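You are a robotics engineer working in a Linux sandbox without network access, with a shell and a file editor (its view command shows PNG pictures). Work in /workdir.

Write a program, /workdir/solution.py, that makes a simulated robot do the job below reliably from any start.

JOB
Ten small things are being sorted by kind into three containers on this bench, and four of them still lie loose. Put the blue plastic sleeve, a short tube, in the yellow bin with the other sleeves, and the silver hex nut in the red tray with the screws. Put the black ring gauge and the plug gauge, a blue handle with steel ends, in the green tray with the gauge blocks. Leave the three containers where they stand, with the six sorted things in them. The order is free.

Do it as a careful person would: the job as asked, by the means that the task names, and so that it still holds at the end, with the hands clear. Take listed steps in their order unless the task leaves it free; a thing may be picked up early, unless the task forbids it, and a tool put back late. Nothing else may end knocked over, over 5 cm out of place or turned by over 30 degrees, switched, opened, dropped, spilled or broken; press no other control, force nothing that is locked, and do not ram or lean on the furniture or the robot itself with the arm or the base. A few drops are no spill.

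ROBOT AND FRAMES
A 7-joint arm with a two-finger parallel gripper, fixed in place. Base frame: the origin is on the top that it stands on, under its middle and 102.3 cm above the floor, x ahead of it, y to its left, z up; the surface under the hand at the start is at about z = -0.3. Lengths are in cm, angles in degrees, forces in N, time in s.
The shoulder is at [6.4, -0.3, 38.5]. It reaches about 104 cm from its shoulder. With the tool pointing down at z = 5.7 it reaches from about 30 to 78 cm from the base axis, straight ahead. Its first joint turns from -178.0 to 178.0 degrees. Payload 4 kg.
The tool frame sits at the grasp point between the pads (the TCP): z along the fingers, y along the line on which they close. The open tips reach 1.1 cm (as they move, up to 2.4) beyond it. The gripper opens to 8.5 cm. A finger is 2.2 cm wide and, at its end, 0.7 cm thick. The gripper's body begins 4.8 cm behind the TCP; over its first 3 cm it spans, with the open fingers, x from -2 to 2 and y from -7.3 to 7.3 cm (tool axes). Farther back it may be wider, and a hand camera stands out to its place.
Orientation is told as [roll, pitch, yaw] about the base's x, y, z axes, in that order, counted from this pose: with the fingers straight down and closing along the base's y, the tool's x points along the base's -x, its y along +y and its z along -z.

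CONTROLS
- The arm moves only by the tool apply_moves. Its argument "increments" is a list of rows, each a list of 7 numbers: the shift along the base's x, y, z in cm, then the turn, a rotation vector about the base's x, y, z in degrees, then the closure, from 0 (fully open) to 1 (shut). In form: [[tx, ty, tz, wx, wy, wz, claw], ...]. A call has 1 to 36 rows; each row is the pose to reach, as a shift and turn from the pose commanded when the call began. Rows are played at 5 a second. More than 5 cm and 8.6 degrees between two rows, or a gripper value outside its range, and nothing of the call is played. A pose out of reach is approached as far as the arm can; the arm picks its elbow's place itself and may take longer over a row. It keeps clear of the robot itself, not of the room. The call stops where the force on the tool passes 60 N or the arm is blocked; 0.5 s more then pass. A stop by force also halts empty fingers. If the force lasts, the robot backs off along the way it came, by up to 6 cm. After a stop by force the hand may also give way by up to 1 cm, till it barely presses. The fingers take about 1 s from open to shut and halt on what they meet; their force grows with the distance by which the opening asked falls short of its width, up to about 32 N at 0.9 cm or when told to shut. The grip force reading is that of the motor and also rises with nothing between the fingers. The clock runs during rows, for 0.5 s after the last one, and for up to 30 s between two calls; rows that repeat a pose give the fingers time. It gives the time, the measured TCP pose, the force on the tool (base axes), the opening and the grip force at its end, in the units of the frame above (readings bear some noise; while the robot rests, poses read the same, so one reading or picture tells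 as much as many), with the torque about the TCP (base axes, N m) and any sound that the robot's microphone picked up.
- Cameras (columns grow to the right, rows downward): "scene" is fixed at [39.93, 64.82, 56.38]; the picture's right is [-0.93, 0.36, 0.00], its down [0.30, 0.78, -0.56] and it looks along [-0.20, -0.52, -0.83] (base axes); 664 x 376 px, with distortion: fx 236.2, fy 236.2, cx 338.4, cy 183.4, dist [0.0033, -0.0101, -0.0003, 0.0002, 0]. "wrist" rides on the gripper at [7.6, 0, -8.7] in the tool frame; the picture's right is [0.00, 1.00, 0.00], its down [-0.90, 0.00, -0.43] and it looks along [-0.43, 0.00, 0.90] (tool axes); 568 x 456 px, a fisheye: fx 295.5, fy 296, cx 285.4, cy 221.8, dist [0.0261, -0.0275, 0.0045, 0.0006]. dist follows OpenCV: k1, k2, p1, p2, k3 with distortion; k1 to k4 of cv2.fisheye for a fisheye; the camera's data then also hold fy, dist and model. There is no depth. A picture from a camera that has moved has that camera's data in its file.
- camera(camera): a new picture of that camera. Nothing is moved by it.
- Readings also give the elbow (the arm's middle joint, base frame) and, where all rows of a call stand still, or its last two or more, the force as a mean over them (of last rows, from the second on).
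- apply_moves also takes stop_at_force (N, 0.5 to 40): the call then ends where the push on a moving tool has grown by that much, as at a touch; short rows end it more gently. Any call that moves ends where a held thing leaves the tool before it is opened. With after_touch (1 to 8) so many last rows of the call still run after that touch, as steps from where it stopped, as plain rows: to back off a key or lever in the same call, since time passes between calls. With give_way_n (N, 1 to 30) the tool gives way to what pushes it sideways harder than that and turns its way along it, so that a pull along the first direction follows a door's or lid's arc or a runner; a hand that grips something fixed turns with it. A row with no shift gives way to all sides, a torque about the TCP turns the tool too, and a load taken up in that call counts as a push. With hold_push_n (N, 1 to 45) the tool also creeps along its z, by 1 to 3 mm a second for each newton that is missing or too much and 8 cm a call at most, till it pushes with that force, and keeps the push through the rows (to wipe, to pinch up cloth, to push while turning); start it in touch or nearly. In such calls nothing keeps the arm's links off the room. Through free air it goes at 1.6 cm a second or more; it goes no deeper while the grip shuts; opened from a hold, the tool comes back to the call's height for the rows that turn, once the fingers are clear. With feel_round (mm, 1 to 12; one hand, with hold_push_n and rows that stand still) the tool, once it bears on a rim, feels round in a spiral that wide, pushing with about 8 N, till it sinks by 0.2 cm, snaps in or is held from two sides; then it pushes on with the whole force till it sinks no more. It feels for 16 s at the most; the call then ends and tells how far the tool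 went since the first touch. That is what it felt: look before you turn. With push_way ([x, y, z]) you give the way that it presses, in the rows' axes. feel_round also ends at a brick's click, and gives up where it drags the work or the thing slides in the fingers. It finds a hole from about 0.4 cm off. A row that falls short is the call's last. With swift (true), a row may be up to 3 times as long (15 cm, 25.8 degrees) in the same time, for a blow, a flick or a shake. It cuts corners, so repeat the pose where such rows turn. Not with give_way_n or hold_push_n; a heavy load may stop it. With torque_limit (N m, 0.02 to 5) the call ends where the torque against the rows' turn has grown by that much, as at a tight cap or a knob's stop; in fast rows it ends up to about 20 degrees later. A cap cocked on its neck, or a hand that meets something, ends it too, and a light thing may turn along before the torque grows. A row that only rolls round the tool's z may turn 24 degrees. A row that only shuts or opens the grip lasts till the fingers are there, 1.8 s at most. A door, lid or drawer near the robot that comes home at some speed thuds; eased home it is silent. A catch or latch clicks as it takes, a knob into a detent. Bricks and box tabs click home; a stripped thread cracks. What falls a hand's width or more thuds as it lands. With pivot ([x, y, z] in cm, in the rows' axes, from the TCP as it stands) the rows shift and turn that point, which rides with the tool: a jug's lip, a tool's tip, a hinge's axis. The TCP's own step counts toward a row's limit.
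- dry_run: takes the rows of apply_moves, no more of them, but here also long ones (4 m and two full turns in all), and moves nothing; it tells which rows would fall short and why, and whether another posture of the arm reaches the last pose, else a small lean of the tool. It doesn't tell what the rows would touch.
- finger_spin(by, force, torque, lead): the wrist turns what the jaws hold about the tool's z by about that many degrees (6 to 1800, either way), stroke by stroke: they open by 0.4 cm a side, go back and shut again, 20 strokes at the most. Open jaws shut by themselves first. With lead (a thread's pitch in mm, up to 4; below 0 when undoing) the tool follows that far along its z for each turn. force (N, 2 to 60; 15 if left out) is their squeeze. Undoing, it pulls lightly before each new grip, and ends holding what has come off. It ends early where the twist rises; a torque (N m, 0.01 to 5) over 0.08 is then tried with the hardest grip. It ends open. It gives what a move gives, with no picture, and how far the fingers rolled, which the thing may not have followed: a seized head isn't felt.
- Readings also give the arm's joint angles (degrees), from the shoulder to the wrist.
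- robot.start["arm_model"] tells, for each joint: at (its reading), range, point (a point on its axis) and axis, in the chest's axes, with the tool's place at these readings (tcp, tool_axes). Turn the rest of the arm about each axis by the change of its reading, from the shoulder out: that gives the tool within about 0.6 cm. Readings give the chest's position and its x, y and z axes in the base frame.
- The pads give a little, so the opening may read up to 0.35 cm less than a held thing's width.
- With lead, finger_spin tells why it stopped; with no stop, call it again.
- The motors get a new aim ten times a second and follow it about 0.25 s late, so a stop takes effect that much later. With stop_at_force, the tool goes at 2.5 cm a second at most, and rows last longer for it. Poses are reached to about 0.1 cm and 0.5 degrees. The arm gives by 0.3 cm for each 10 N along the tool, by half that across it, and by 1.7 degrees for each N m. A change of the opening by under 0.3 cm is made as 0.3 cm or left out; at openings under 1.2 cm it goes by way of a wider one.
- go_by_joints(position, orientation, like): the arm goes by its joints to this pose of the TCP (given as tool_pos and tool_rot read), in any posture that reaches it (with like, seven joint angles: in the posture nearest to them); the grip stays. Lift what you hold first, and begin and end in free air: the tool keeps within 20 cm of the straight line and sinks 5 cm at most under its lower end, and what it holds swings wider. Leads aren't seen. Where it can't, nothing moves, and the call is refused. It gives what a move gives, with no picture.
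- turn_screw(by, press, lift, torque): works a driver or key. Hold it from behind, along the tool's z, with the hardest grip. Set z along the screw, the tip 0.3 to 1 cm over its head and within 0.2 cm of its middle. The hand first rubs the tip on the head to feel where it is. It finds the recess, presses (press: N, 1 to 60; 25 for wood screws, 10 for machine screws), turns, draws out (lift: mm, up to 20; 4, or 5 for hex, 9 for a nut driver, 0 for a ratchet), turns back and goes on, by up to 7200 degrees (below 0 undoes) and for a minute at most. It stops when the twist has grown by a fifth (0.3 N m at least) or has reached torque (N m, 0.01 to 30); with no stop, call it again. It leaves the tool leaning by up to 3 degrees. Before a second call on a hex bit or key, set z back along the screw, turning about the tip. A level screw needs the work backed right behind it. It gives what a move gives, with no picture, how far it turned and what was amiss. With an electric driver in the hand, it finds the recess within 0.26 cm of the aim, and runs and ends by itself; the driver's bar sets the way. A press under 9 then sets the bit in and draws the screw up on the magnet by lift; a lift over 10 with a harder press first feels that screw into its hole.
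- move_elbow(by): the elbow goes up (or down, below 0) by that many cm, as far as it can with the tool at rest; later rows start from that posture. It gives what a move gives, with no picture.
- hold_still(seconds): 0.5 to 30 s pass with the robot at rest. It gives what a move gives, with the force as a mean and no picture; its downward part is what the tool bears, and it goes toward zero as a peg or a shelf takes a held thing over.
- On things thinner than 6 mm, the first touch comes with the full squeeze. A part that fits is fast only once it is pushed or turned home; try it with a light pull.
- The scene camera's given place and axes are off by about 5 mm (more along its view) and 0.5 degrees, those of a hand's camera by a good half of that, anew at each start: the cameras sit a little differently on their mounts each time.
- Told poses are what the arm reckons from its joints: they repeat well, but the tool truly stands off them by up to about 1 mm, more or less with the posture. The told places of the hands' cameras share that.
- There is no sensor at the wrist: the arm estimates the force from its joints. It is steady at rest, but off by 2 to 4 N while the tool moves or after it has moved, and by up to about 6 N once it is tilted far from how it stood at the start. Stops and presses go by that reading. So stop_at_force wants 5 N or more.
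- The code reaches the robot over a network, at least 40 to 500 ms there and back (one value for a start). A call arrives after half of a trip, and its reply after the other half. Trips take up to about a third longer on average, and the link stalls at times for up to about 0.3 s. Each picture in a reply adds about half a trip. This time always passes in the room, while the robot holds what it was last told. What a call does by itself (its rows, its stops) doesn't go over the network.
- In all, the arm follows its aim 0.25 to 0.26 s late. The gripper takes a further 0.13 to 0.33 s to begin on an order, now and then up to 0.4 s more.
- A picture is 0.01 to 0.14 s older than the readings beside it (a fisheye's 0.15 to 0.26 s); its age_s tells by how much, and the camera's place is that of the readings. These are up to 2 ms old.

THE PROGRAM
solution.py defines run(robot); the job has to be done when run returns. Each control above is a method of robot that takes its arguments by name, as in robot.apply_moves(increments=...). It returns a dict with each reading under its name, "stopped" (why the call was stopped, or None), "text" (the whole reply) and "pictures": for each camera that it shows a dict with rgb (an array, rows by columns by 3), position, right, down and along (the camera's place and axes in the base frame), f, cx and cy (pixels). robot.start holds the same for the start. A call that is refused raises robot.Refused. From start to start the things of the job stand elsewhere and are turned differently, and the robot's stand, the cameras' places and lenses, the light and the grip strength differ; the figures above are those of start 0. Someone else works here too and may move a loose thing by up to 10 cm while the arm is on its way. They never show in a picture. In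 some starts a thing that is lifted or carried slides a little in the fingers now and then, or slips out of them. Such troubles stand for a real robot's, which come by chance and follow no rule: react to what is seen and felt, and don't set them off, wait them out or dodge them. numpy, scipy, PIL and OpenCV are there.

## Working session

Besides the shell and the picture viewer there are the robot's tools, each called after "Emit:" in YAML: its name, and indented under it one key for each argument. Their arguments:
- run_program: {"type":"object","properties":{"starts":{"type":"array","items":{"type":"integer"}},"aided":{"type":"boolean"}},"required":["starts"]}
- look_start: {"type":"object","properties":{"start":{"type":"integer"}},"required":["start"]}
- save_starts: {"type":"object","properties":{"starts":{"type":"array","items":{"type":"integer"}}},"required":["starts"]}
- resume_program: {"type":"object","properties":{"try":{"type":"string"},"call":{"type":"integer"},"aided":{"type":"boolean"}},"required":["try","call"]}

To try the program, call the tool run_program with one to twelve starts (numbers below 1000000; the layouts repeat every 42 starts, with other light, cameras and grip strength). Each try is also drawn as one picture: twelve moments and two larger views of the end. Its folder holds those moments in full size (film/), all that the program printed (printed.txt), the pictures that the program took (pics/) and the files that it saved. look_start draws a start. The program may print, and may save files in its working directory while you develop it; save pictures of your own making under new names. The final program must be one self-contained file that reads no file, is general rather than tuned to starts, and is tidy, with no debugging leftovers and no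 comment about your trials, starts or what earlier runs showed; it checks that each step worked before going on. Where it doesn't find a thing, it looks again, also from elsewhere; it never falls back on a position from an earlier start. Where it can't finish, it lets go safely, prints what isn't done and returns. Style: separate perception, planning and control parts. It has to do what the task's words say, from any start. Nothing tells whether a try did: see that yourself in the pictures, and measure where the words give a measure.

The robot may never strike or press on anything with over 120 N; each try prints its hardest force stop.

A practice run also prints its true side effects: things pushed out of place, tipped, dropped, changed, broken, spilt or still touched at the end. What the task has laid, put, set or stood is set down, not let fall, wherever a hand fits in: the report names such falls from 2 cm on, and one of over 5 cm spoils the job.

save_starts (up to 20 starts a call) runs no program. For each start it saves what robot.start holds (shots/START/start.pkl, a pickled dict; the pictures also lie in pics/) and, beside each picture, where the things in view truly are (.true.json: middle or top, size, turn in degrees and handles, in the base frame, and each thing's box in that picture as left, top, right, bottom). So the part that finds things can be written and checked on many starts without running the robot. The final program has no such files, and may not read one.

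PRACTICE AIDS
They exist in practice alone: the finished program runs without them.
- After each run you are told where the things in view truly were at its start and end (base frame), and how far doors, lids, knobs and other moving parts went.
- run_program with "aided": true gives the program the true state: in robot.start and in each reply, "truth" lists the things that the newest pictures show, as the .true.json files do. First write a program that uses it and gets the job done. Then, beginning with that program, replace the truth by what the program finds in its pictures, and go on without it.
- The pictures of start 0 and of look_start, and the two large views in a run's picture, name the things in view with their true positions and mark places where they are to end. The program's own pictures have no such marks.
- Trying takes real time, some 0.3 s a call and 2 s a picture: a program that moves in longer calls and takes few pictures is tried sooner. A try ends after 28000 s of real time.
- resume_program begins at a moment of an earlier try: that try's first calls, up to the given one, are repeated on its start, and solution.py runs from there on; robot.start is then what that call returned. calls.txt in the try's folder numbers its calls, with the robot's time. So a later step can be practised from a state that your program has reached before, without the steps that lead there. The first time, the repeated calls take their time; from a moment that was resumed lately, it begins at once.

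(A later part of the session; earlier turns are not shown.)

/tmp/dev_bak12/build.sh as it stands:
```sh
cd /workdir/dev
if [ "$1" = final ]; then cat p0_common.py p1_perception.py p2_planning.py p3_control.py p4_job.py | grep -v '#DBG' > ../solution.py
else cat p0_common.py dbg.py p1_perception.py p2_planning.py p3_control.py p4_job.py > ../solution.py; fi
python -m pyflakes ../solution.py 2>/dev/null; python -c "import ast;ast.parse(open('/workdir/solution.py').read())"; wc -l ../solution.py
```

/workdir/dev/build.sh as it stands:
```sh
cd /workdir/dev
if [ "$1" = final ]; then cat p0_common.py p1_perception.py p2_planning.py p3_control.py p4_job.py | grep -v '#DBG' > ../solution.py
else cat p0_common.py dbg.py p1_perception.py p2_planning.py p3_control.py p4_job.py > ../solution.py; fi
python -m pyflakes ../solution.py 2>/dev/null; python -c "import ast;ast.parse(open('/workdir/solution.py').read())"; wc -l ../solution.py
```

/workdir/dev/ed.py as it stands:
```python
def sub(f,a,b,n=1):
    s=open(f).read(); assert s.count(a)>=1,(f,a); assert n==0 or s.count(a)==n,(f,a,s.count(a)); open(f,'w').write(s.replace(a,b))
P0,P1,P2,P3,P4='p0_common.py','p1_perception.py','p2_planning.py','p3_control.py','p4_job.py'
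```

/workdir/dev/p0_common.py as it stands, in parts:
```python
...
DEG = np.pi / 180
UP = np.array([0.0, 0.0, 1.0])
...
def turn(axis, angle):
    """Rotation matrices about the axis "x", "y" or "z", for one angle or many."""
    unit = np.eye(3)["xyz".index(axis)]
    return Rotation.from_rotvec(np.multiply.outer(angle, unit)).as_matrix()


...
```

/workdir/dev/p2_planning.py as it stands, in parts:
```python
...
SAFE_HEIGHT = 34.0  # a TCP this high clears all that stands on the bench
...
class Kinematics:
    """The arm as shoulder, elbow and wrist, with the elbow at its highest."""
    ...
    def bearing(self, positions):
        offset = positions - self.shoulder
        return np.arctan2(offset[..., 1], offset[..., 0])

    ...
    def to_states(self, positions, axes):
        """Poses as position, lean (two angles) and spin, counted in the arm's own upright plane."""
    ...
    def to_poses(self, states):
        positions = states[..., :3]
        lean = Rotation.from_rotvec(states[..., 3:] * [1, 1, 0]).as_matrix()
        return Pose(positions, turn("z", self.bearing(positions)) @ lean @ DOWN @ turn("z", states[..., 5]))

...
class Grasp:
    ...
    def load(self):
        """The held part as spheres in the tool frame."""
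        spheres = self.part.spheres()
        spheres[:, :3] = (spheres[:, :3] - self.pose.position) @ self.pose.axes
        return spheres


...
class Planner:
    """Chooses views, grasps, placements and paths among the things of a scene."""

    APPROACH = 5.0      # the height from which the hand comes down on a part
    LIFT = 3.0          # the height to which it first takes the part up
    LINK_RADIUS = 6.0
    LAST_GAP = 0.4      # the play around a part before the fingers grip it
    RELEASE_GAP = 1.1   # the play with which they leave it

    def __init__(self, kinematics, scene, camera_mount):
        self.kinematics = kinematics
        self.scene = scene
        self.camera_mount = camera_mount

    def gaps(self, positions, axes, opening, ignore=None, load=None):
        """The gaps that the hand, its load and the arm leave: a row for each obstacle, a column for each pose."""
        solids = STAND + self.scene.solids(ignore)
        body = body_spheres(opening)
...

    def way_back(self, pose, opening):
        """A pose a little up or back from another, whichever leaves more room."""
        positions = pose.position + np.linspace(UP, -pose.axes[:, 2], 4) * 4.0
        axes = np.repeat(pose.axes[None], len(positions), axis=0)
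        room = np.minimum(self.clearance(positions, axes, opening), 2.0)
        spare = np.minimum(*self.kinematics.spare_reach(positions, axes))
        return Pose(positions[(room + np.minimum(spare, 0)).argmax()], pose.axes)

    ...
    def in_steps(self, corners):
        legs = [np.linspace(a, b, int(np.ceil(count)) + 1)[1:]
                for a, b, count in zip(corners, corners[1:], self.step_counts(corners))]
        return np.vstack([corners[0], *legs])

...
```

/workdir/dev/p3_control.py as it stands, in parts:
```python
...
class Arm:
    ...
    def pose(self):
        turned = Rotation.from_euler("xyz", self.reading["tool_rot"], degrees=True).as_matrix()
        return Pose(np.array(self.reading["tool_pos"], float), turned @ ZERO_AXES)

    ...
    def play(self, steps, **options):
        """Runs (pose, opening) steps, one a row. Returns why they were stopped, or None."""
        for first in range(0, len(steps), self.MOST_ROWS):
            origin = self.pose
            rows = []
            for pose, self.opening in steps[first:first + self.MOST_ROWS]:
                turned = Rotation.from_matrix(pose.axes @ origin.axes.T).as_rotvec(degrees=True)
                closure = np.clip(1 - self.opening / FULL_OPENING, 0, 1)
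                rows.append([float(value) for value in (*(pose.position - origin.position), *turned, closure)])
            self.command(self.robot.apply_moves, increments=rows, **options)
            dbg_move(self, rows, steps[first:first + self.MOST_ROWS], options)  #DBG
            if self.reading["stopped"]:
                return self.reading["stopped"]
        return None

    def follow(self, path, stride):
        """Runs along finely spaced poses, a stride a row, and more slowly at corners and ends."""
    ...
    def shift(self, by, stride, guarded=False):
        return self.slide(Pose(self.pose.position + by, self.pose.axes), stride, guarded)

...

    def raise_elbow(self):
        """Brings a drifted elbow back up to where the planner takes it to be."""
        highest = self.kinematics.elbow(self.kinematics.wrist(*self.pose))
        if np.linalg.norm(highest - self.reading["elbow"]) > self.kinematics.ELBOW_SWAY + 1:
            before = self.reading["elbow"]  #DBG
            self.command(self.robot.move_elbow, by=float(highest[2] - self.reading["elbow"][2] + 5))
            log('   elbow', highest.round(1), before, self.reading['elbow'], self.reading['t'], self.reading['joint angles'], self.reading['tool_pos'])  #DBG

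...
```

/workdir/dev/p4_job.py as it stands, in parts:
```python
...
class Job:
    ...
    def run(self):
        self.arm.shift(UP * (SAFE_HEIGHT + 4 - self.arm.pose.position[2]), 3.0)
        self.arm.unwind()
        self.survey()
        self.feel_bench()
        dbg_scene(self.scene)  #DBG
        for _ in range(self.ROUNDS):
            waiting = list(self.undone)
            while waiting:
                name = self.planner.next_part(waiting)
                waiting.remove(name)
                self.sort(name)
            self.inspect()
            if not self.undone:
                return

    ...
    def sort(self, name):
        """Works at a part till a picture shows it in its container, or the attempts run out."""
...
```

View /workdir/dev/m1.png

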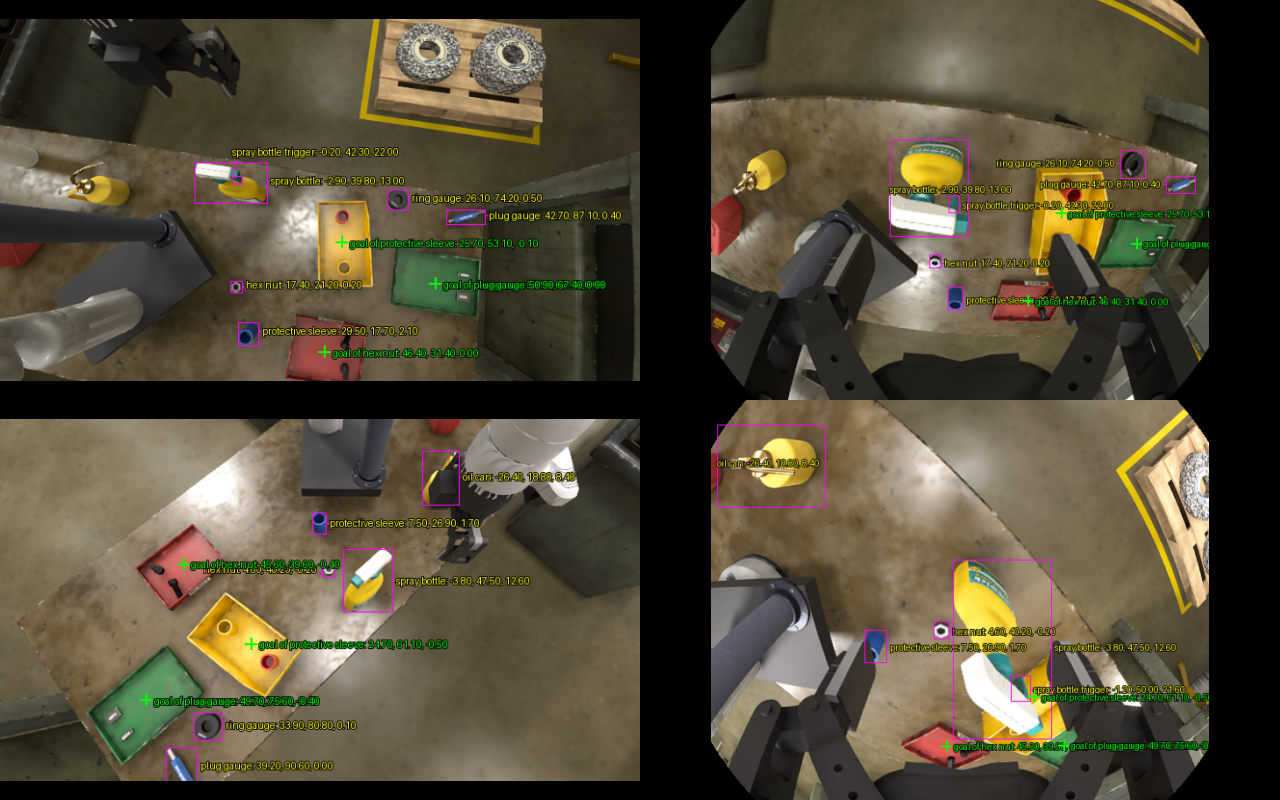

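```bash
cd /workdir/dev && cat > t19.py <<'E'
import glob,json,numpy as np
R={}
for f in glob.glob('../runs/*/pics/000_wrist.json')+glob.glob('../shots/*/pics/000_wrist.json'):
    d=f.split('/')[2]
    try: s=int(d.split('start')[-1])
    except: continue
    j=json.load(open(f)); p=np.array(j['position']); al=np.array(j['along'])
    if abs(al[2]+.9)>.02: continue
    h=al*[1,1,0]/np.linalg.norm(al[:2]); t=p+7.6*h-[0,0,8.7]
    R[s]=(np.degrees(np.arctan2(t[1],t[0]-6)),np.hypot(t[0]-6,t[1]),t[2])
A=np.array(list(R.values())); print(len(A)); print(np.percentile(A,[0,2,10,50,90,98,100],axis=0).round().T)
print('left',[(s,s%42,round(v[0])) for s,v in sorted(R.items(),key=lambda q:-q[1][0])[:14]])
print('right',[(s,s%42,round(v[0])) for s,v in sorted(R.items(),key=lambda q:q[1][0])[:6]])
print('near',[(s,round(v[1])) for s,v in sorted(R.items(),key=lambda q:q[1][1])[:6]])
print('far',[(s,round(v[1])) for s,v in sorted(R.items(),key=lambda q:-q[1][1])[:6]])
print('low',[(s,round(v[2])) for s,v in sorted(R.items(),key=lambda q:q[1][2])[:8]])
E
python t19.py
```

```text
144
[[-96. -83. -63.  -7.  64.  99. 116.]
 [ 37.  38.  41.  48.  51.  53.  54.]
 [ 26.  26.  27.  31.  36.  37.  37.]]
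left [(103, 19, 116), (8419, 19, 114), (8416, 16, 104), (16, 16, 99), (15, 15, 92), (6, 6, 89), (10, 10, 79), (100, 16, 76), (61, 19, 76), (8400, 0, 72), (52, 10, 72), (4219, 19, 72), (19, 19, 68), (4228, 28, 65)]
right [(1, 1, -96), (4224, 24, -89), (8, 8, -83), (4, 4, -83), (35, 35, -77), (53, 11, -76)]
near [(58, 37), (5, 37), (4229, 38), (109, 39), (4205, 39), (4207, 40)]
far [(4222, 54), (86, 53), (4226, 53), (38, 53), (61, 53), (4223, 53)]
low [(101, 26), (4214, 26), (4215, 26), (110, 26), (43, 26), (8408, 26), (4, 27), (4219, 27)]
```

Emit:
save_starts:
  starts: [12616,12619,12658,12661,12700,12703,12742,12745,12784,12787,12826,12829,12868,12871,12910,12913,12952,12955,12994,12997]

```text
shots/12616: start.pkl, pics/000_scene.true.json, pics/000_wrist.true.json
shots/12619: start.pkl, pics/000_scene.true.json, pics/000_wrist.true.json
shots/12658: start.pkl, pics/000_scene.true.json, pics/000_wrist.true.json
shots/12661: start.pkl, pics/000_scene.true.json, pics/000_wrist.true.json
shots/12700: start.pkl, pics/000_scene.true.json, pics/000_wrist.true.json
shots/12703: start.pkl, pics/000_scene.true.json, pics/000_wrist.true.json
shots/12742: start.pkl, pics/000_scene.true.json, pics/000_wrist.true.json
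shots/12745: start.pkl, pics/000_scene.true.json, pics/000_wrist.true.json
shots/12784: start.pkl, pics/000_scene.true.json, pics/000_wrist.true.json
shots/12787: start.pkl, pics/000_scene.true.json, pics/000_wrist.true.json
shots/12826: start.pkl, pics/000_scene.true.json, pics/000_wrist.true.json
shots/12829: start.pkl, pics/000_scene.true.json, pics/000_wrist.true.json
shots/12868: start.pkl, pics/000_scene.true.json, pics/000_wrist.true.json
shots/12871: start.pkl, pics/000_scene.true.json, pics/000_wrist.true.json
shots/12910: start.pkl, pics/000_scene.true.json, pics/000_wrist.true.json
shots/12913: start.pkl, pics/000_scene.true.json, pics/000_wrist.true.json
shots/12952: start.pkl, pics/000_scene.true.json, pics/000_wrist.true.json
shots/12955: start.pkl, pics/000_scene.true.json, pics/000_wrist.true.json
shots/12994: start.pkl, pics/000_scene.true.json, pics/000_wrist.true.json
shots/12997: start.pkl, pics/000_scene.true.json, pics/000_wrist.true.json
```

```bash
cd /workdir/dev && python - <<'E'
import glob,pickle,numpy as np
for d in sorted(glob.glob('../shots/12???')):
    st=pickle.load(open(d+'/start.pkl','rb')); t=st['tool_pos']
    print(d[-5:],round(np.degrees(np.arctan2(t[1],t[0]-6))),np.round(t).astype(int),np.round(st['joint angles']).astype(int))
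E
```

```text
12616 100 [-2 45 33] [95 24 -7 91  3 66 77]
12619 43 [44 35 30] [ 38  34  -8  81   5  66 133]
12658 75 [20 51 27] [ 69  36  -9  82   6  63 101]
12661 81 [13 44 37] [79 21 -3 88  1 71 98]
12700 42 [37 28 36] [ 34  18 -11  95   4  67 134]
12703 59 [32 43 31] [ 53  31  -8  83   5  67 118]
12742 -48 [ 41 -39  29] [ -45   34    5   81   -3   65 -129]
12745 30 [48 25 36] [ 16  28 -22  79  11  74 141]
12784 68 [22 40 34] [ 63  20  -6  93   2  67 110]
12787 65 [24 39 34] [ 60  21  -7  94   3  65 112]
12826 68 [22 40 33] [ 63  22  -7  95   3  63 109]
12829 113 [-12  44  32] [ 96  30 -26  86  13  68  56]
12868 63 [24 35 31] [ 58  17  -6 105   2  58 115]
12871 72 [22 50 29] [ 72  34   1  80   0  66 109]
12910 51 [38 39 34] [ 54  29   5  80  -2  71 131]
12913 106 [-8 49 35] [ 99  30 -11  78   6  72  70]
12952 63 [25 39 32] [ 59  22  -6  96   2  63 114]
12955 58 [31 41 35] [ 54  26  -5  84   3  70 120]
12994 70 [22 43 30] [ 64  26  -8  93   4  61 106]
12997 86 [ 9 45 33] [82 24 -6 92  3 64 92]
```

```bash
cd /workdir/dev && python - <<'E'
from ed import *
sub(P2,'''    def way_back(self, pose, opening):''','''    def way_to_free_air(self, pose):
        """Poses that take the hand up and, where the arm stands near the post, swing it toward the front."""
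        shoulder, first = self.kinematics.shoulder, self.kinematics.to_states(*pose)
        excess = max(self.kinematics.bearing(pose.position) - self.FREE_BEARING, 0)
        swings = np.minimum(np.arange(5, 126, 15) * DEG, excess)
        places = shoulder + turn("z", -swings) @ (pose.position - shoulder)
        corners = np.array([first, *([x, y, SAFE_HEIGHT + 4, *first[3:]] for x, y, _ in places)])
        return self.kinematics.to_poses(self.in_steps(corners))

    def way_back(self, pose, opening):''')
sub(P2,'''    RELEASE_GAP = 1.1   # the play with which they leave it
''','''    RELEASE_GAP = 1.1   # the play with which they leave it
    FREE_BEARING = 60 * DEG  # up to here, even a wide swing of the elbow misses the stand's post
''')
sub(P4,'''        self.arm.shift(UP * (SAFE_HEIGHT + 4 - self.arm.pose.position[2]), 3.0)
''','''        self.arm.follow(self.planner.way_to_free_air(self.arm.pose), 3.0)
''')
sub(P3,'''            if self.reading["stopped"]:
                return self.reading["stopped"]
''','''            stopped = self.reading["stopped"]
            if stopped:
                if "blocked" in stopped:
                    self.raise_elbow(tolerance=1.0)
                return stopped
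''')
sub(P3,'''    def raise_elbow(self):''','''    def raise_elbow(self, tolerance=Kinematics.ELBOW_SWAY + 1):''')
sub(P3,'''> self.kinematics.ELBOW_SWAY + 1:''','''> tolerance:''')
E
sh build.sh
```

```text
1965 ../solution.py
```

Emit:
save_starts:
  starts: [21001,21011,21015,21024,21043,21053,21057,21066,21085,21095,21099,21108,21127,21137,21141,21150,21169,21179,21183,21192]

```text
shots/21001: start.pkl, pics/000_scene.true.json, pics/000_wrist.true.json
shots/21011: start.pkl, pics/000_scene.true.json, pics/000_wrist.true.json
shots/21015: start.pkl, pics/000_scene.true.json, pics/000_wrist.true.json
shots/21024: start.pkl, pics/000_scene.true.json, pics/000_wrist.true.json
shots/21043: start.pkl, pics/000_scene.true.json, pics/000_wrist.true.json
shots/21053: start.pkl, pics/000_scene.true.json, pics/000_wrist.true.json
shots/21057: start.pkl, pics/000_scene.true.json, pics/000_wrist.true.json
shots/21066: start.pkl, pics/000_scene.true.json, pics/000_wrist.true.json
shots/21085: start.pkl, pics/000_scene.true.json, pics/000_wrist.true.json
shots/21095: start.pkl, pics/000_scene.true.json, pics/000_wrist.true.json
shots/21099: start.pkl, pics/000_scene.true.json, pics/000_wrist.true.json
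shots/21108: start.pkl, pics/000_scene.true.json, pics/000_wrist.true.json
shots/21127: start.pkl, pics/000_scene.true.json, pics/000_wrist.true.json
shots/21137: start.pkl, pics/000_scene.true.json, pics/000_wrist.true.json
shots/21141: start.pkl, pics/000_scene.true.json, pics/000_wrist.true.json
shots/21150: start.pkl, pics/000_scene.true.json, pics/000_wrist.true.json
shots/21169: start.pkl, pics/000_scene.true.json, pics/000_wrist.true.json
shots/21179: start.pkl, pics/000_scene.true.json, pics/000_wrist.true.json
shots/21183: start.pkl, pics/000_scene.true.json, pics/000_wrist.true.json
shots/21192: start.pkl, pics/000_scene.true.json, pics/000_wrist.true.json
```

```bash
cd /workdir/dev && python - <<'E'
import glob,pickle,numpy as np
for d in sorted(glob.glob('../shots/21???')):
    st=pickle.load(open(d+'/start.pkl','rb')); t=st['tool_pos']; b=round(np.degrees(np.arctan2(t[1],t[0]-6)))
    if abs(b)>70: print(d[-5:],b,np.round(t).astype(int),np.round(st['joint angles']).astype(int))
E
```

```text
21085 -98 [  0 -43  26] [-95  26   4 102  -2  52 -80]
21108 -77 [ 16 -44  31] [ -77   25    1   94    0   61 -103]
```

Emit:
run_program:
  starts: [8416,8419,12829,12913]
  aided: true

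```text
start 8416: the program ran to its end; ended at 223 s after 109 calls; force stops 0; side effects: none; picture: runs/028_start8416/film.png
truly, at the start (base frame, cm): protective sleeve middle [29.5, 17.7, 2.1], turned 36.0 degrees; yellow parts bin top [25.7, 53.1, -0.1], turned -126.0 degrees; hex nut middle [17.4, 21.2, 0.2], turned 147.0 degrees; reject tray top [46.4, 31.4, 0.0], turned -136.0 degrees; ring gauge middle [26.1, 74.2, 0.5], turned 10.0 degrees; pass tray top [50.9, 67.4, 0.0], turned -136.0 degrees; plug gauge middle [42.7, 87.1, 0.4], turned 68.0 degrees; spray bottle trigger middle [-0.2, 42.3, 22.0], turned to -0.0 degrees (shut 0.0, open 20.0); spray bottle middle [-2.9, 39.8, 13.0], turned -136.0 degrees; protective sleeve middle [20.1, 57.3, 2.5], turned -136.0 degrees; parts bin middle [25.7, 53.1, 3.7], turned -126.0 degrees
truly, at the end (base frame, cm): protective sleeve middle [25.9, 53.1, 2.5], turned 117.0 degrees; yellow parts bin top [25.7, 53.1, -0.1], turned -126.0 degrees; hex nut middle [44.9, 29.9, 0.7], turned 167.0 degrees; reject tray top [46.4, 31.4, 0.0], turned -136.0 degrees; ring gauge middle [51.0, 70.3, 1.0], turned 20.0 degrees; pass tray top [50.9, 67.4, 0.0], turned -136.0 degrees; plug gauge middle [48.4, 64.8, 0.9], turned -2.0 degrees; reject tray middle [46.4, 31.4, 0.7], turned -136.0 degrees; cap screw middle [52.8, 32.7, 2.2], turned -136.0 degrees; cap screw middle [47.1, 38.1, 0.9], turned -136.0 degrees; protective sleeve middle [31.4, 49.0, 2.5], turned -136.0 degrees; parts bin middle [25.7, 53.1, 3.7], turned -126.0 degrees
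truly, parts that move: spray bottle trigger turns from 0 (shut) to 20 (open) degrees: -0 at the start, -0 to -0 on the way, -0 at the end
The sleeve: it no longer lies where it was seen.

start 8419: the program ran to its end; ended at 3 s after 4 calls; force stops 0; side effects: none; picture: runs/028_start8419/film.png
truly, at the start (base frame, cm): protective sleeve middle [7.5, 26.9, 1.7], turned 143.0 degrees; yellow parts bin top [24.7, 61.1, -0.5], turned -126.0 degrees; hex nut middle [4.6, 40.2, -0.2], turned -60.0 degrees; reject tray top [45.6, 39.6, -0.4], turned -136.0 degrees; ring gauge middle [33.9, 80.8, 0.1], turned 159.0 degrees; pass tray top [49.7, 75.6, -0.4], turned -136.0 degrees; plug gauge middle [39.2, 90.6, 0.0], turned -51.0 degrees; spray bottle trigger middle [-1.2, 50.0, 21.6], turned to -0.0 degrees (shut 0.0, open 20.0); spray bottle middle [-3.8, 47.5, 12.6], turned -136.0 degrees; oil can middle [-26.4, 18.8, 8.4], turned -106.0 degrees
truly, at the end (base frame, cm): protective sleeve middle [7.5, 26.9, 1.7], turned 143.0 degrees; yellow parts bin top [24.7, 61.1, -0.5], turned -126.0 degrees; hex nut middle [4.6, 40.2, -0.2], turned -60.0 degrees; reject tray top [45.6, 39.6, -0.4], turned -136.0 degrees; ring gauge middle [33.9, 80.8, 0.1], turned 159.0 degrees; pass tray top [49.7, 75.6, -0.4], turned -136.0 degrees; plug gauge middle [39.2, 90.6, 0.0], turned -51.0 degrees; spray bottle trigger middle [-1.2, 50.0, 21.6], turned to -0.0 degrees (shut 0.0, open 20.0); spray bottle middle [-3.8, 47.5, 12.6], turned -136.0 degrees; oil can middle [-26.4, 18.8, 8.4], turned -106.0 degrees
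truly, parts that move: spray bottle trigger turns from 0 (shut) to 20 (open) degrees: -0 at the start, -0 to -0 on the way, -0 at the end
Stopping: the move was stopped: stopped in row 1: the arm was blocked (arm near the robot's body); the commanded pose is now the measured one.
Not done: the sleeve isn't in the yellow bin.
Not done: the hex nut isn't in the red tray.
Not done: the plug gauge isn't in the green tray.
Not done: the ring gauge isn't in the green tray.

start 12829: the program ran to its end; ended at 315 s after 150 calls; force stops 0; side effects: none; picture: runs/028_start12829/film.png
truly, at the start (base frame, cm): protective sleeve middle [7.5, 26.9, 1.7], turned 143.0 degrees; yellow parts bin top [24.7, 61.1, -0.6], turned -126.0 degrees; hex nut middle [4.6, 40.2, -0.2], turned -60.0 degrees; reject tray top [45.6, 39.6, -0.5], turned -136.0 degrees; ring gauge middle [33.9, 80.8, 0.0], turned 159.0 degrees; pass tray top [49.7, 75.6, -0.5], turned -136.0 degrees; plug gauge middle [39.2, 90.6, 0.0], turned -51.0 degrees; spray bottle trigger middle [-1.2, 50.0, 21.5], turned to -0.0 degrees (shut 0.0, open 20.0); spray bottle middle [-3.8, 47.5, 12.5], turned -136.0 degrees; oil can middle [-26.4, 18.8, 8.3], turned -106.0 degrees
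truly, at the end (base frame, cm): protective sleeve middle [25.5, 60.7, 2.1], turned -179.0 degrees; yellow parts bin top [24.7, 61.1, -0.6], turned -126.0 degrees; hex nut middle [44.6, 38.8, 0.3], turned 42.0 degrees; reject tray top [45.6, 39.6, -0.5], turned -136.0 degrees; ring gauge middle [43.9, 71.5, 0.5], turned 109.0 degrees; pass tray top [49.7, 75.6, -0.5], turned -136.0 degrees; plug gauge middle [48.4, 73.6, 0.5], turned -67.0 degrees; reject tray middle [45.6, 39.6, 0.2], turned -136.0 degrees; cap screw middle [52.0, 40.9, 1.7], turned -136.0 degrees; cap screw middle [46.2, 46.3, 0.5], turned -136.0 degrees; protective sleeve middle [30.4, 57.0, 2.1], turned -136.0 degrees; parts bin middle [24.7, 61.1, 3.3], turned -126.0 degrees
truly, parts that move: spray bottle trigger turns from 0 (shut) to 20 (open) degrees: -0 at the start, -0 to -0 on the way, -0 at the end
The hex nut: the fingers shut to 1.6 cm, not to its width.
The hex nut: there is no clear way for the hand.
The plug gauge: the fingers shut to 0.8 cm, not to its width.

start 12913: the program ran to its end; ended at 4 s after 3 calls; force stops 0; side effects: none; picture: runs/028_start12913/film.png
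truly, at the start (base frame, cm): protective sleeve middle [7.5, 26.9, 2.2], turned 143.0 degrees; yellow parts bin top [24.7, 61.1, 0.0], turned -126.0 degrees; hex nut middle [4.6, 40.2, 0.3], turned -60.0 degrees; reject tray top [45.6, 39.6, 0.1], turned -136.0 degrees; ring gauge middle [33.9, 80.8, 0.6], turned 159.0 degrees; pass tray top [49.7, 75.6, 0.1], turned -136.0 degrees; plug gauge middle [39.2, 90.6, 0.5], turned -51.0 degrees; spray bottle trigger middle [-1.2, 50.0, 22.1], turned to -0.0 degrees (shut 0.0, open 20.0); spray bottle middle [-3.8, 47.5, 13.1], turned -136.0 degrees
truly, at the end (base frame, cm): protective sleeve middle [7.5, 26.9, 2.2], turned 143.0 degrees; yellow parts bin top [24.7, 61.1, 0.0], turned -126.0 degrees; hex nut middle [4.6, 40.2, 0.3], turned -60.0 degrees; reject tray top [45.6, 39.6, 0.1], turned -136.0 degrees; ring gauge middle [33.9, 80.8, 0.6], turned 159.0 degrees; pass tray top [49.7, 75.6, 0.1], turned -136.0 degrees; plug gauge middle [39.2, 90.6, 0.5], turned -51.0 degrees; spray bottle trigger middle [-1.2, 50.0, 22.1], turned to -0.0 degrees (shut 0.0, open 20.0); spray bottle middle [-3.8, 47.5, 13.1], turned -136.0 degrees
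truly, parts that move: spray bottle trigger turns from 0 (shut) to 20 (open) degrees: -0 at the start, -0 to -0 on the way, -0 at the end
Stopping: the move was stopped: stopped in row 2: the arm was blocked (arm near the robot's body); the commanded pose is now the measured one.
Not done: the sleeve isn't in the yellow bin.
Not done: the hex nut isn't in the red tray.
Not done: the plug gauge isn't in the green tray.
Not done: the ring gauge isn't in the green tray.
```

```bash
cd /workdir/dev && for s in 8419 12913 12829 8416; do echo == $s; python -c "
import pickle;st=pickle.load(open('../shots/$s/start.pkl','rb'));print(st['tool_pos'],st['joint angles'],st['elbow'])"; grep -E "mv|elbow" ../runs/028_start$s/dbg.txt | head -3 | sed -E 's/F \[[^]]*\] w [^ ]* ff [0-9]*//; s/; the commanded.*//' | cut -c1-200; done
```

```text
== 8419
[-13.91, 43.83, 31.78] [97.3, 30.4, -26.9, 86.2, 14.5, 66.9, 53.2] [3.9, 20.91, 74.9]
   mv t=0.9 n=20 [-13.9, 43.83, 31.77] err [-43.93   2.15  -6.23]  [97, 30, -27, 86, 14, 67, 53]  ['stops so far: 1', "stopped in row 1: the arm was blocked (arm near the robot's body)
   elbow [-2.1 17.7 75.8] [3.9, 20.91, 74.9] [3.9, 20.91, 74.9] 1.8 [97.3, 30.4, -26.9, 86.2, 14.5, 66.9, 53.2] [-13.9, 43.83, 31.78]
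   mv t=2.4 n=4 [-13.9, 43.83, 31.78] err [ 0.  0. -4.]  [97, 30, -27, 86, 14, 67, 53]  ['stops so far: 2', "stopped in row 1: the arm was blocked (arm near the robot's body)
== 12913
[-7.78, 48.8, 34.57] [99.2, 30.1, -10.7, 77.9, 5.6, 72.5, 69.9] [3.2, 20.81, 74.91]
   mv t=1.2 n=18 [-7.39, 48.85, 34.88] err [-38.74   4.94  -3.12]  [99, 30, -11, 78, 6, 73, 70]  ['stops so far: 1', "stopped in row 2: the arm was blocked (arm near the robot's body)
   elbow [ 0.5 19.9 75.2] [3.41, 20.79, 74.99] [3.41, 20.79, 74.99] 2.2 [98.7, 30.0, -10.8, 77.6, 5.6, 72.9, 70.0] [-7.43, 48.83, 34.84]
   mv t=3.6 n=4 [-7.43, 48.79, 38.92] err [ 0.   -0.04  0.08]  [95, 29, -17, 72, 8, 80, 68]  ['stops so far: 1']
== 12829
[-12.48, 44.22, 32.36] [96.2, 29.6, -25.6, 86.0, 13.4, 67.5, 56.1] [4.41, 20.5, 75.21]
   mv t=5.0 n=20 [30.0, 41.49, 37.99] err [ 0.05 -0.01 -0.01]  [53, 25, -11, 80, 4, 76, 64]  ['the forearm leant on something, up to 9 N']
   mv t=8.2 n=12 [30.01, 41.5, 38.01] err [0.01 0.01 0.02]  [60, 24, 2, 80, -1, 76, 5]  
   mv t=13.4 n=5 [41.72, 35.94, 34.32] err [-0.02 -0.04  0.04]  [51, 20, 8, 96, -4, 49, 4]  
== 8416
[-5.7, 48.26, 32.5] [98.9, 29.5, -7.2, 82.7, 3.7, 68.1, 73.4] [3.3, 20.51, 75.11]
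   mv t=4.5 n=18 [30.84, 43.0, 38.01] err [ 0.03 -0.    0.01]  [61, 27, 2, 76, -1, 77, 78]  
   mv t=7.5 n=12 [30.77, 43.0, 37.95] err [-0.07  0.   -0.06]  [73, 28, 21, 76, -10, 78, 6]  
   mv t=12.4 n=5 [26.17, 53.94, 34.23] err [-0.03  0.01  0.03]  [78, 36, 16, 69, -10, 71, 7]  
```

```bash
cd /workdir/dev && python - <<'E'
import glob,json,numpy as np,cv2
C=[]
for f in glob.glob('../runs/*/pics/000_scene.json')+glob.glob('../shots/*/pics/000_scene.json'):
    j=json.load(open(f)); p=np.array(j['position']); A=np.array([j['right'],j['down'],j['along']])
    q=(np.array([[-6.5,17,60],[-6.5,17,88]])-p)@A.T
    if (q[:,2]<10).any(): continue
    uv=q[:,:2]/q[:,2:]*j['f']+[j['cx'],j['cy']]
    if (uv[:,0]>30).all() and (uv[:,0]<2*j['cx']-30).all(): C.append((uv[1,1],f,uv.round().tolist(),p.round()))
C.sort(key=lambda c:-c[0]); seen=set(); ims=[]
for c in C:
    k=tuple(c[3])
    if k in seen: continue
    seen.add(k); print(c[1:]); ims.append(cv2.resize(cv2.imread(c[1][:-4]+'png'),(664,376)))
    if len(ims)==4: break
cv2.imwrite('m1.png',np.vstack([np.hstack(ims[:2]),np.hstack(ims[2:])]))
E
grep -l "leant" ../runs/*/dbg.txt; grep -h "leant\|near the robot" ../runs/0[01]*/dbg.txt | sed -E 's/err .* ff [0-9]*//' | cut -c1-190 | head
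```

```text
('../runs/018_start4207/pics/000_scene.json', [[221.0, 149.0], [207.0, 40.0]], array([  5., -65.,  73.]))
('../runs/017_start38/pics/000_scene.json', [[143.0, 58.0], [82.0, -104.0]], array([ 22., -65.,  73.]))
('../runs/014_start101/pics/000_scene.json', [[220.0, 42.0], [193.0, -107.0]], array([  5., -65.,  56.]))
('../runs/017_start37/pics/000_scene.json', [[529.0, 90.0], [599.0, -114.0]], array([40., 65., 72.]))
../runs/006_start19/dbg.txt
../runs/028_start12829/dbg.txt
   mv t=145.2 n=5 [30.45, 80.58, 4.94]  [106, 95, 71, 47, -41, 29, -12]  ['the forearm leant on something, up to 7 N']
```

View /workdir/dev/m1.png

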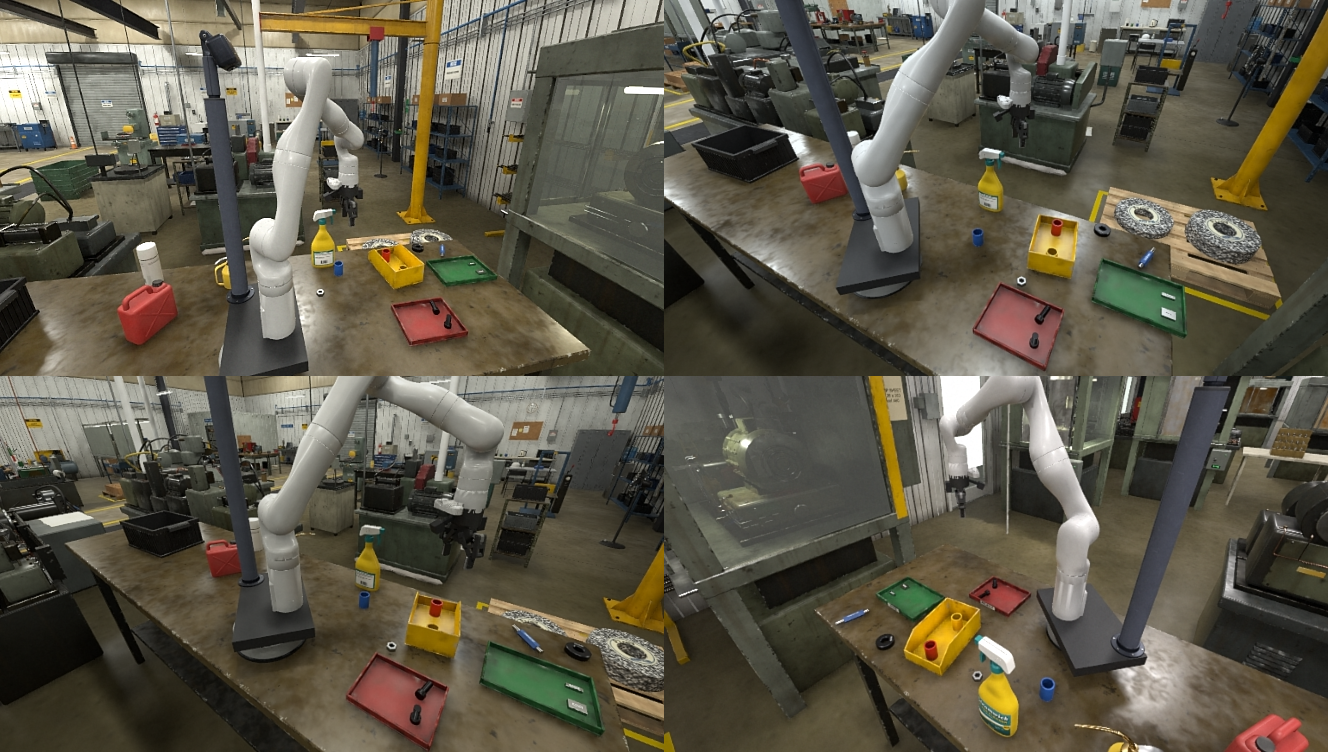

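```bash
cd /workdir/dev && python - <<'E'
import json,numpy as np,cv2
f='../runs/018_start4207/pics/000_scene'
j=json.load(open(f+'.json')); p=np.array(j['position']); A=np.array([j['right'],j['down'],j['along']]); print(j)
K=np.array([[j['f'],0,j['cx']],[0,j['fy'],j['cy']],[0,0,1]])
def pr(P): return cv2.projectPoints((np.array(P,float)-p)@A.T,np.zeros(3),np.zeros(3),K,np.array(j['dist']))[0][:,0]
im=cv2.imread(f+'.png'); x0,y0,S=180,15,7
c=cv2.resize((255*(im[y0:y0+95,x0:x0+90]/255)**.55).astype(np.uint8),None,fx=S,fy=S,interpolation=cv2.INTER_CUBIC)
for x in(-10,-5,0,5):
    for z in(75,80,85,90):
        u,v=((pr([[x,17,z]])[0]+.5-[x0,y0])*S).astype(int); cv2.circle(c,(u,v),2,(0,255,255),-1); cv2.putText(c,f'{x},{z}',(u+3,v-3),0,.4,(0,255,255),1)
cv2.imwrite('m2.png',c)
E
```

```text
{'position': [5.09, -64.68, 72.81], 'right': [0.9626, -0.2709, 0.0], 'down': [-0.0789, -0.2804, -0.9566], 'along': [0.2591, 0.9209, -0.2913], 'f': 267.0, 'cx': 338.4, 'cy': 183.4, 'fy': 267.0, 'dist': [0.0033, -0.0101, -0.0003, 0.0002, 0], 'model': 'radial', 'age_s': 0.107}
```

View /workdir/dev/m2.png

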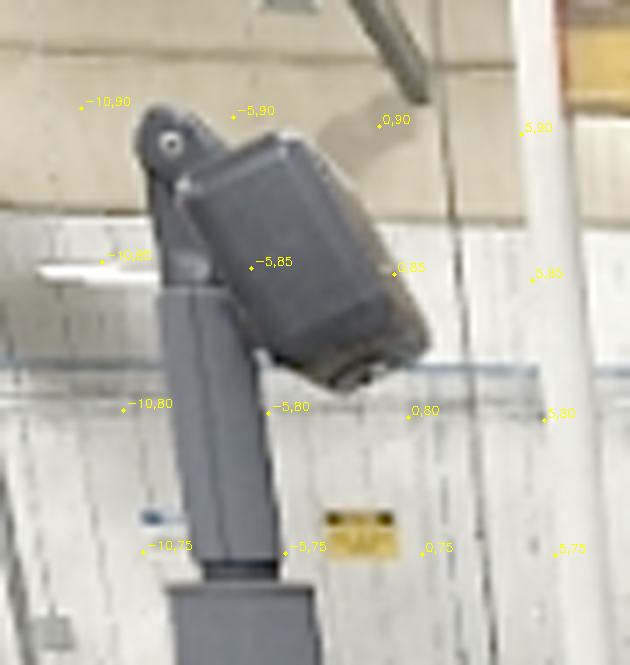

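```bash
cd /workdir && cat > solution.py <<'E'
import numpy as np
def run(robot):
    p=np.array(robot.start['tool_pos']); o=(p-[6,0,0])*[1,1,0]; r=np.linalg.norm(o); o/=r; s=np.array([o[1],-o[0],0]); u=np.array([0,0,1.])
    for name,(a,b,c) in dict(up=(0,0,1),swing=(0,1,0),out=(1,0,0),outswing=(1,1,0),outup=(1,0,1),all=(1,1,1),swingup=(0,1,1)).items():
        d=a*o+b*s+c*u; n=np.linalg.norm(d)
        rows=[[*map(float,d/n*1.4*k),0,0,float(-np.degrees(b/n*1.4*k/r)),0] for k in range(1,9)]
        t=robot.dry_run(increments=rows)['text']
        print(name,t.replace('\n',' | ')[:130])
E
```

```text
(no output)
```

Emit:
run_program:
  starts: [8419,12913]
  aided: true

```text
start 8419: the program ran to its end; ended at 1 s after 7 calls; force stops 0; side effects: none; picture: runs/029_start8419/film.png
truly, at the start (base frame, cm): protective sleeve middle [7.5, 26.9, 1.7], turned 143.0 degrees; yellow parts bin top [24.7, 61.1, -0.5], turned -126.0 degrees; hex nut middle [4.6, 40.2, -0.2], turned -60.0 degrees; reject tray top [45.6, 39.6, -0.4], turned -136.0 degrees; ring gauge middle [33.9, 80.8, 0.1], turned 159.0 degrees; pass tray top [49.7, 75.6, -0.4], turned -136.0 degrees; plug gauge middle [39.2, 90.6, 0.0], turned -51.0 degrees; spray bottle trigger middle [-1.2, 50.0, 21.6], turned to -0.0 degrees (shut 0.0, open 20.0); spray bottle middle [-3.8, 47.5, 12.6], turned -136.0 degrees; oil can middle [-26.4, 18.8, 8.4], turned -106.0 degrees
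truly, at the end (base frame, cm): protective sleeve middle [7.5, 26.9, 1.7], turned 143.0 degrees; yellow parts bin top [24.7, 61.1, -0.5], turned -126.0 degrees; hex nut middle [4.6, 40.2, -0.2], turned -60.0 degrees; reject tray top [45.6, 39.6, -0.4], turned -136.0 degrees; ring gauge middle [33.9, 80.8, 0.1], turned 159.0 degrees; pass tray top [49.7, 75.6, -0.4], turned -136.0 degrees; plug gauge middle [39.2, 90.6, 0.0], turned -51.0 degrees; spray bottle trigger middle [-1.2, 50.0, 21.6], turned to -0.0 degrees (shut 0.0, open 20.0); spray bottle middle [-3.8, 47.5, 12.6], turned -136.0 degrees; oil can middle [-26.4, 18.8, 8.4], turned -106.0 degrees
truly, parts that move: spray bottle trigger turns from 0 (shut) to 20 (open) degrees: -0 at the start, -0 to -0 on the way, -0 at the end
up every row is in reach
swing every row is in reach
out every row is in reach
outswing every row is in reach
outup every row is in reach
all every row is in reach
swingup every row is in reach

start 12913: the program ran to its end; ended at 1 s after 7 calls; force stops 0; side effects: none; picture: runs/029_start12913/film.png
truly, at the start (base frame, cm): protective sleeve middle [7.5, 26.9, 2.2], turned 143.0 degrees; yellow parts bin top [24.7, 61.1, 0.0], turned -126.0 degrees; hex nut middle [4.6, 40.2, 0.3], turned -60.0 degrees; reject tray top [45.6, 39.6, 0.1], turned -136.0 degrees; ring gauge middle [33.9, 80.8, 0.6], turned 159.0 degrees; pass tray top [49.7, 75.6, 0.1], turned -136.0 degrees; plug gauge middle [39.2, 90.6, 0.5], turned -51.0 degrees; spray bottle trigger middle [-1.2, 50.0, 22.1], turned to -0.0 degrees (shut 0.0, open 20.0); spray bottle middle [-3.8, 47.5, 13.1], turned -136.0 degrees
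truly, at the end (base frame, cm): protective sleeve middle [7.5, 26.9, 2.2], turned 143.0 degrees; yellow parts bin top [24.7, 61.1, 0.0], turned -126.0 degrees; hex nut middle [4.6, 40.2, 0.3], turned -60.0 degrees; reject tray top [45.6, 39.6, 0.1], turned -136.0 degrees; ring gauge middle [33.9, 80.8, 0.6], turned 159.0 degrees; pass tray top [49.7, 75.6, 0.1], turned -136.0 degrees; plug gauge middle [39.2, 90.6, 0.5], turned -51.0 degrees; spray bottle trigger middle [-1.2, 50.0, 22.1], turned to -0.0 degrees (shut 0.0, open 20.0); spray bottle middle [-3.8, 47.5, 13.1], turned -136.0 degrees
truly, parts that move: spray bottle trigger turns from 0 (shut) to 20 (open) degrees: -0 at the start, -0 to -0 on the way, -0 at the end
up every row is in reach
swing every row is in reach
out every row is in reach
outswing every row is in reach
outup every row is in reach
all every row is in reach
swingup every row is in reach
```

```bash
cd /workdir && cat > solution.py <<'E'
import numpy as np
def run(robot):
    p=np.array(robot.start['tool_pos']); o=(p-[6,0,0])*[1,1,0]; r=np.linalg.norm(o); o/=r; s=np.array([o[1],-o[0],0]); u=np.array([0,0,1.])
    def tell(n,R): print(n,np.round(np.array(R['tool_pos'])-p,1),R['elbow'],R['joint angles'][:3],(R['stopped'] or '')[:17],[l[-22:] for l in R['text'].split('\n') if 'leant' in l])
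    for name,(a,b,c) in dict(outswing=(1,1,0),swing=(0,1,0),out=(1,0,0),all=(1,1,1)).items():
        d=a*o+b*s+c*u; n=np.linalg.norm(d)
        rows=[[*map(float,d/n*1.4*k),0,0,float(-np.degrees(b/n*1.4*k/r)),0] for k in range(1,5)]
        R=robot.apply_moves(increments=rows); tell(name,R)
        back=np.array([*(p-R['tool_pos']),0,0,-R['tool_rot'][2],0])
        if np.linalg.norm(back[:3])>.3: tell('  back',robot.apply_moves(increments=[list(map(float,back*k/4)) for k in range(1,5)]))
E
```

```text
(no output)
```

Emit:
run_program:
  starts: [8419,12913,12829]
  aided: true

```text
start 8419: the program ran to its end; ended at 11 s after 8 calls; force stops 0; side effects: none; picture: runs/030_start8419/film.png
truly, at the start (base frame, cm): protective sleeve middle [7.5, 26.9, 1.7], turned 143.0 degrees; yellow parts bin top [24.7, 61.1, -0.5], turned -126.0 degrees; hex nut middle [4.6, 40.2, -0.2], turned -60.0 degrees; reject tray top [45.6, 39.6, -0.4], turned -136.0 degrees; ring gauge middle [33.9, 80.8, 0.1], turned 159.0 degrees; pass tray top [49.7, 75.6, -0.4], turned -136.0 degrees; plug gauge middle [39.2, 90.6, 0.0], turned -51.0 degrees; spray bottle trigger middle [-1.2, 50.0, 21.6], turned to -0.0 degrees (shut 0.0, open 20.0); spray bottle middle [-3.8, 47.5, 12.6], turned -136.0 degrees; oil can middle [-26.4, 18.8, 8.4], turned -106.0 degrees
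truly, at the end (base frame, cm): protective sleeve middle [7.5, 26.9, 1.7], turned 143.0 degrees; yellow parts bin top [24.7, 61.1, -0.5], turned -126.0 degrees; hex nut middle [4.6, 40.2, -0.2], turned -60.0 degrees; reject tray top [45.6, 39.6, -0.4], turned -136.0 degrees; ring gauge middle [33.9, 80.8, 0.1], turned 159.0 degrees; pass tray top [49.7, 75.6, -0.4], turned -136.0 degrees; plug gauge middle [39.2, 90.6, 0.0], turned -51.0 degrees; spray bottle trigger middle [-1.2, 50.0, 21.6], turned to -0.0 degrees (shut 0.0, open 20.0); spray bottle middle [-3.8, 47.5, 12.6], turned -136.0 degrees; oil can middle [-26.4, 18.8, 8.4], turned -106.0 degrees
truly, parts that move: spray bottle trigger turns from 0 (shut) to 20 (open) degrees: -0 at the start, -0 to -0 on the way, -0 at the end
outswing [ 2.1  5.2 -0.1] [4.2, 24.1, 72.92] [95.6, 35.4, -25.0]  []
  back [-0.1 -0.   0.1] [4.01, 21.0, 74.89] [97.1, 30.4, -27.5]  []
swing [5.1 2.3 0.1] [6.1, 21.21, 74.79] [91.5, 30.6, -25.8]  []
  back [-0.  0. -0.] [4.21, 21.2, 74.77] [96.6, 30.8, -28.2]  []
out [-2.4  5.1 -0.1] [1.99, 25.2, 72.01] [100.4, 37.7, -25.7]  []
  back [0.1 0.  0.1] [4.12, 21.0, 74.88] [97.0, 30.5, -27.4]  []
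all [1.7 4.4 3.3] [4.38, 22.71, 73.89] [95.5, 33.0, -26.3]  []
  back [-0.  -0.1 -0. ] [4.1, 21.11, 74.82] [96.8, 30.6, -27.9]  []

start 12913: the program ran to its end; ended at 12 s after 8 calls; force stops 0; side effects: none; picture: runs/030_start12913/film.png
truly, at the start (base frame, cm): protective sleeve middle [7.5, 26.9, 2.2], turned 143.0 degrees; yellow parts bin top [24.7, 61.1, 0.0], turned -126.0 degrees; hex nut middle [4.6, 40.2, 0.3], turned -60.0 degrees; reject tray top [45.6, 39.6, 0.1], turned -136.0 degrees; ring gauge middle [33.9, 80.8, 0.6], turned 159.0 degrees; pass tray top [49.7, 75.6, 0.1], turned -136.0 degrees; plug gauge middle [39.2, 90.6, 0.5], turned -51.0 degrees; spray bottle trigger middle [-1.2, 50.0, 22.1], turned to -0.0 degrees (shut 0.0, open 20.0); spray bottle middle [-3.8, 47.5, 13.1], turned -136.0 degrees
truly, at the end (base frame, cm): protective sleeve middle [7.5, 26.9, 2.2], turned 143.0 degrees; yellow parts bin top [24.7, 61.1, 0.0], turned -126.0 degrees; hex nut middle [4.6, 40.2, 0.3], turned -60.0 degrees; reject tray top [45.6, 39.6, 0.1], turned -136.0 degrees; ring gauge middle [33.9, 80.8, 0.6], turned 159.0 degrees; pass tray top [49.7, 75.6, 0.1], turned -136.0 degrees; plug gauge middle [39.2, 90.6, 0.5], turned -51.0 degrees; spray bottle trigger middle [-1.2, 50.0, 22.1], turned to -0.0 degrees (shut 0.0, open 20.0); spray bottle middle [-3.8, 47.5, 13.1], turned -136.0 degrees
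truly, parts that move: spray bottle trigger turns from 0 (shut) to 20 (open) degrees: -0 at the start, -0 to -0 on the way, -0 at the end
outswing [ 2.8  4.9 -0. ] [3.81, 24.39, 72.69] [96.4, 35.8, -9.4]  []
  back [-0.1 -0.   0.1] [3.39, 20.89, 74.9] [98.7, 30.2, -11.8]  []
swing [5.4 1.5 0. ] [5.51, 21.29, 74.8] [92.9, 30.6, -10.5]  []
  back [-0.1 -0.  -0. ] [3.28, 20.89, 74.9] [99.0, 30.2, -11.2]  []
out [-1.6  5.4  0.1] [1.99, 25.59, 71.69] [100.1, 38.1, -11.1]  []
  back [-0.  -0.1  0. ] [3.2, 20.71, 75.01] [99.2, 29.9, -10.7]  []
all [2.2 4.  3.2] [3.7, 23.09, 73.6] [97.1, 33.6, -9.7]  []
  back [-0.1 -0.1 -0. ] [3.32, 20.79, 74.99] [98.8, 30.0, -11.5]  []

start 12829: the program ran to its end; ended at 12 s after 8 calls; force stops 0; side effects: none; picture: runs/030_start12829/film.png
truly, at the start (base frame, cm): protective sleeve middle [7.5, 26.9, 1.7], turned 143.0 degrees; yellow parts bin top [24.7, 61.1, -0.6], turned -126.0 degrees; hex nut middle [4.6, 40.2, -0.2], turned -60.0 degrees; reject tray top [45.6, 39.6, -0.5], turned -136.0 degrees; ring gauge middle [33.9, 80.8, 0.0], turned 159.0 degrees; pass tray top [49.7, 75.6, -0.5], turned -136.0 degrees; plug gauge middle [39.2, 90.6, 0.0], turned -51.0 degrees; spray bottle trigger middle [-1.2, 50.0, 21.5], turned to -0.0 degrees (shut 0.0, open 20.0); spray bottle middle [-3.8, 47.5, 12.5], turned -136.0 degrees; oil can middle [-26.4, 18.8, 8.3], turned -106.0 degrees
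truly, at the end (base frame, cm): protective sleeve middle [7.5, 26.9, 1.7], turned 143.0 degrees; yellow parts bin top [24.7, 61.1, -0.6], turned -126.0 degrees; hex nut middle [4.6, 40.2, -0.2], turned -60.0 degrees; reject tray top [45.6, 39.6, -0.5], turned -136.0 degrees; ring gauge middle [33.9, 80.8, 0.0], turned 159.0 degrees; pass tray top [49.7, 75.6, -0.5], turned -136.0 degrees; plug gauge middle [39.2, 90.6, 0.0], turned -51.0 degrees; spray bottle trigger middle [-1.2, 50.0, 21.5], turned to -0.0 degrees (shut 0.0, open 20.0); spray bottle middle [-3.8, 47.5, 12.5], turned -136.0 degrees; oil can middle [-26.4, 18.8, 8.3], turned -106.0 degrees
truly, parts that move: spray bottle trigger turns from 0 (shut) to 20 (open) degrees: -0 at the start, -0 to -0 on the way, -0 at the end
outswing [ 2.2  5.2 -0. ] [4.7, 23.68, 73.22] [94.5, 34.7, -23.7]  []
  back [ 0.  -0.1  0.1] [4.51, 20.4, 75.31] [95.8, 29.4, -26.4]  ['n something, up to 6 N']
swing [5.2 2.1 0. ] [6.5, 20.59, 75.19] [90.2, 29.6, -24.7]  []
  back [-0. -0. -0.] [4.61, 20.6, 75.19] [95.6, 29.7, -27.0]  []
out [-2.2  5.2  0. ] [2.49, 24.69, 72.41] [99.3, 36.7, -24.3]  []
  back [-0. -0. -0.] [4.4, 20.41, 75.21] [96.1, 29.5, -26.0]  []
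all [1.8 4.2 3.2] [4.89, 22.2, 74.2] [94.5, 32.2, -24.9]  []
  back [-0.1  0.   0. ] [4.49, 20.59, 75.22] [95.9, 29.7, -26.5]  []
```

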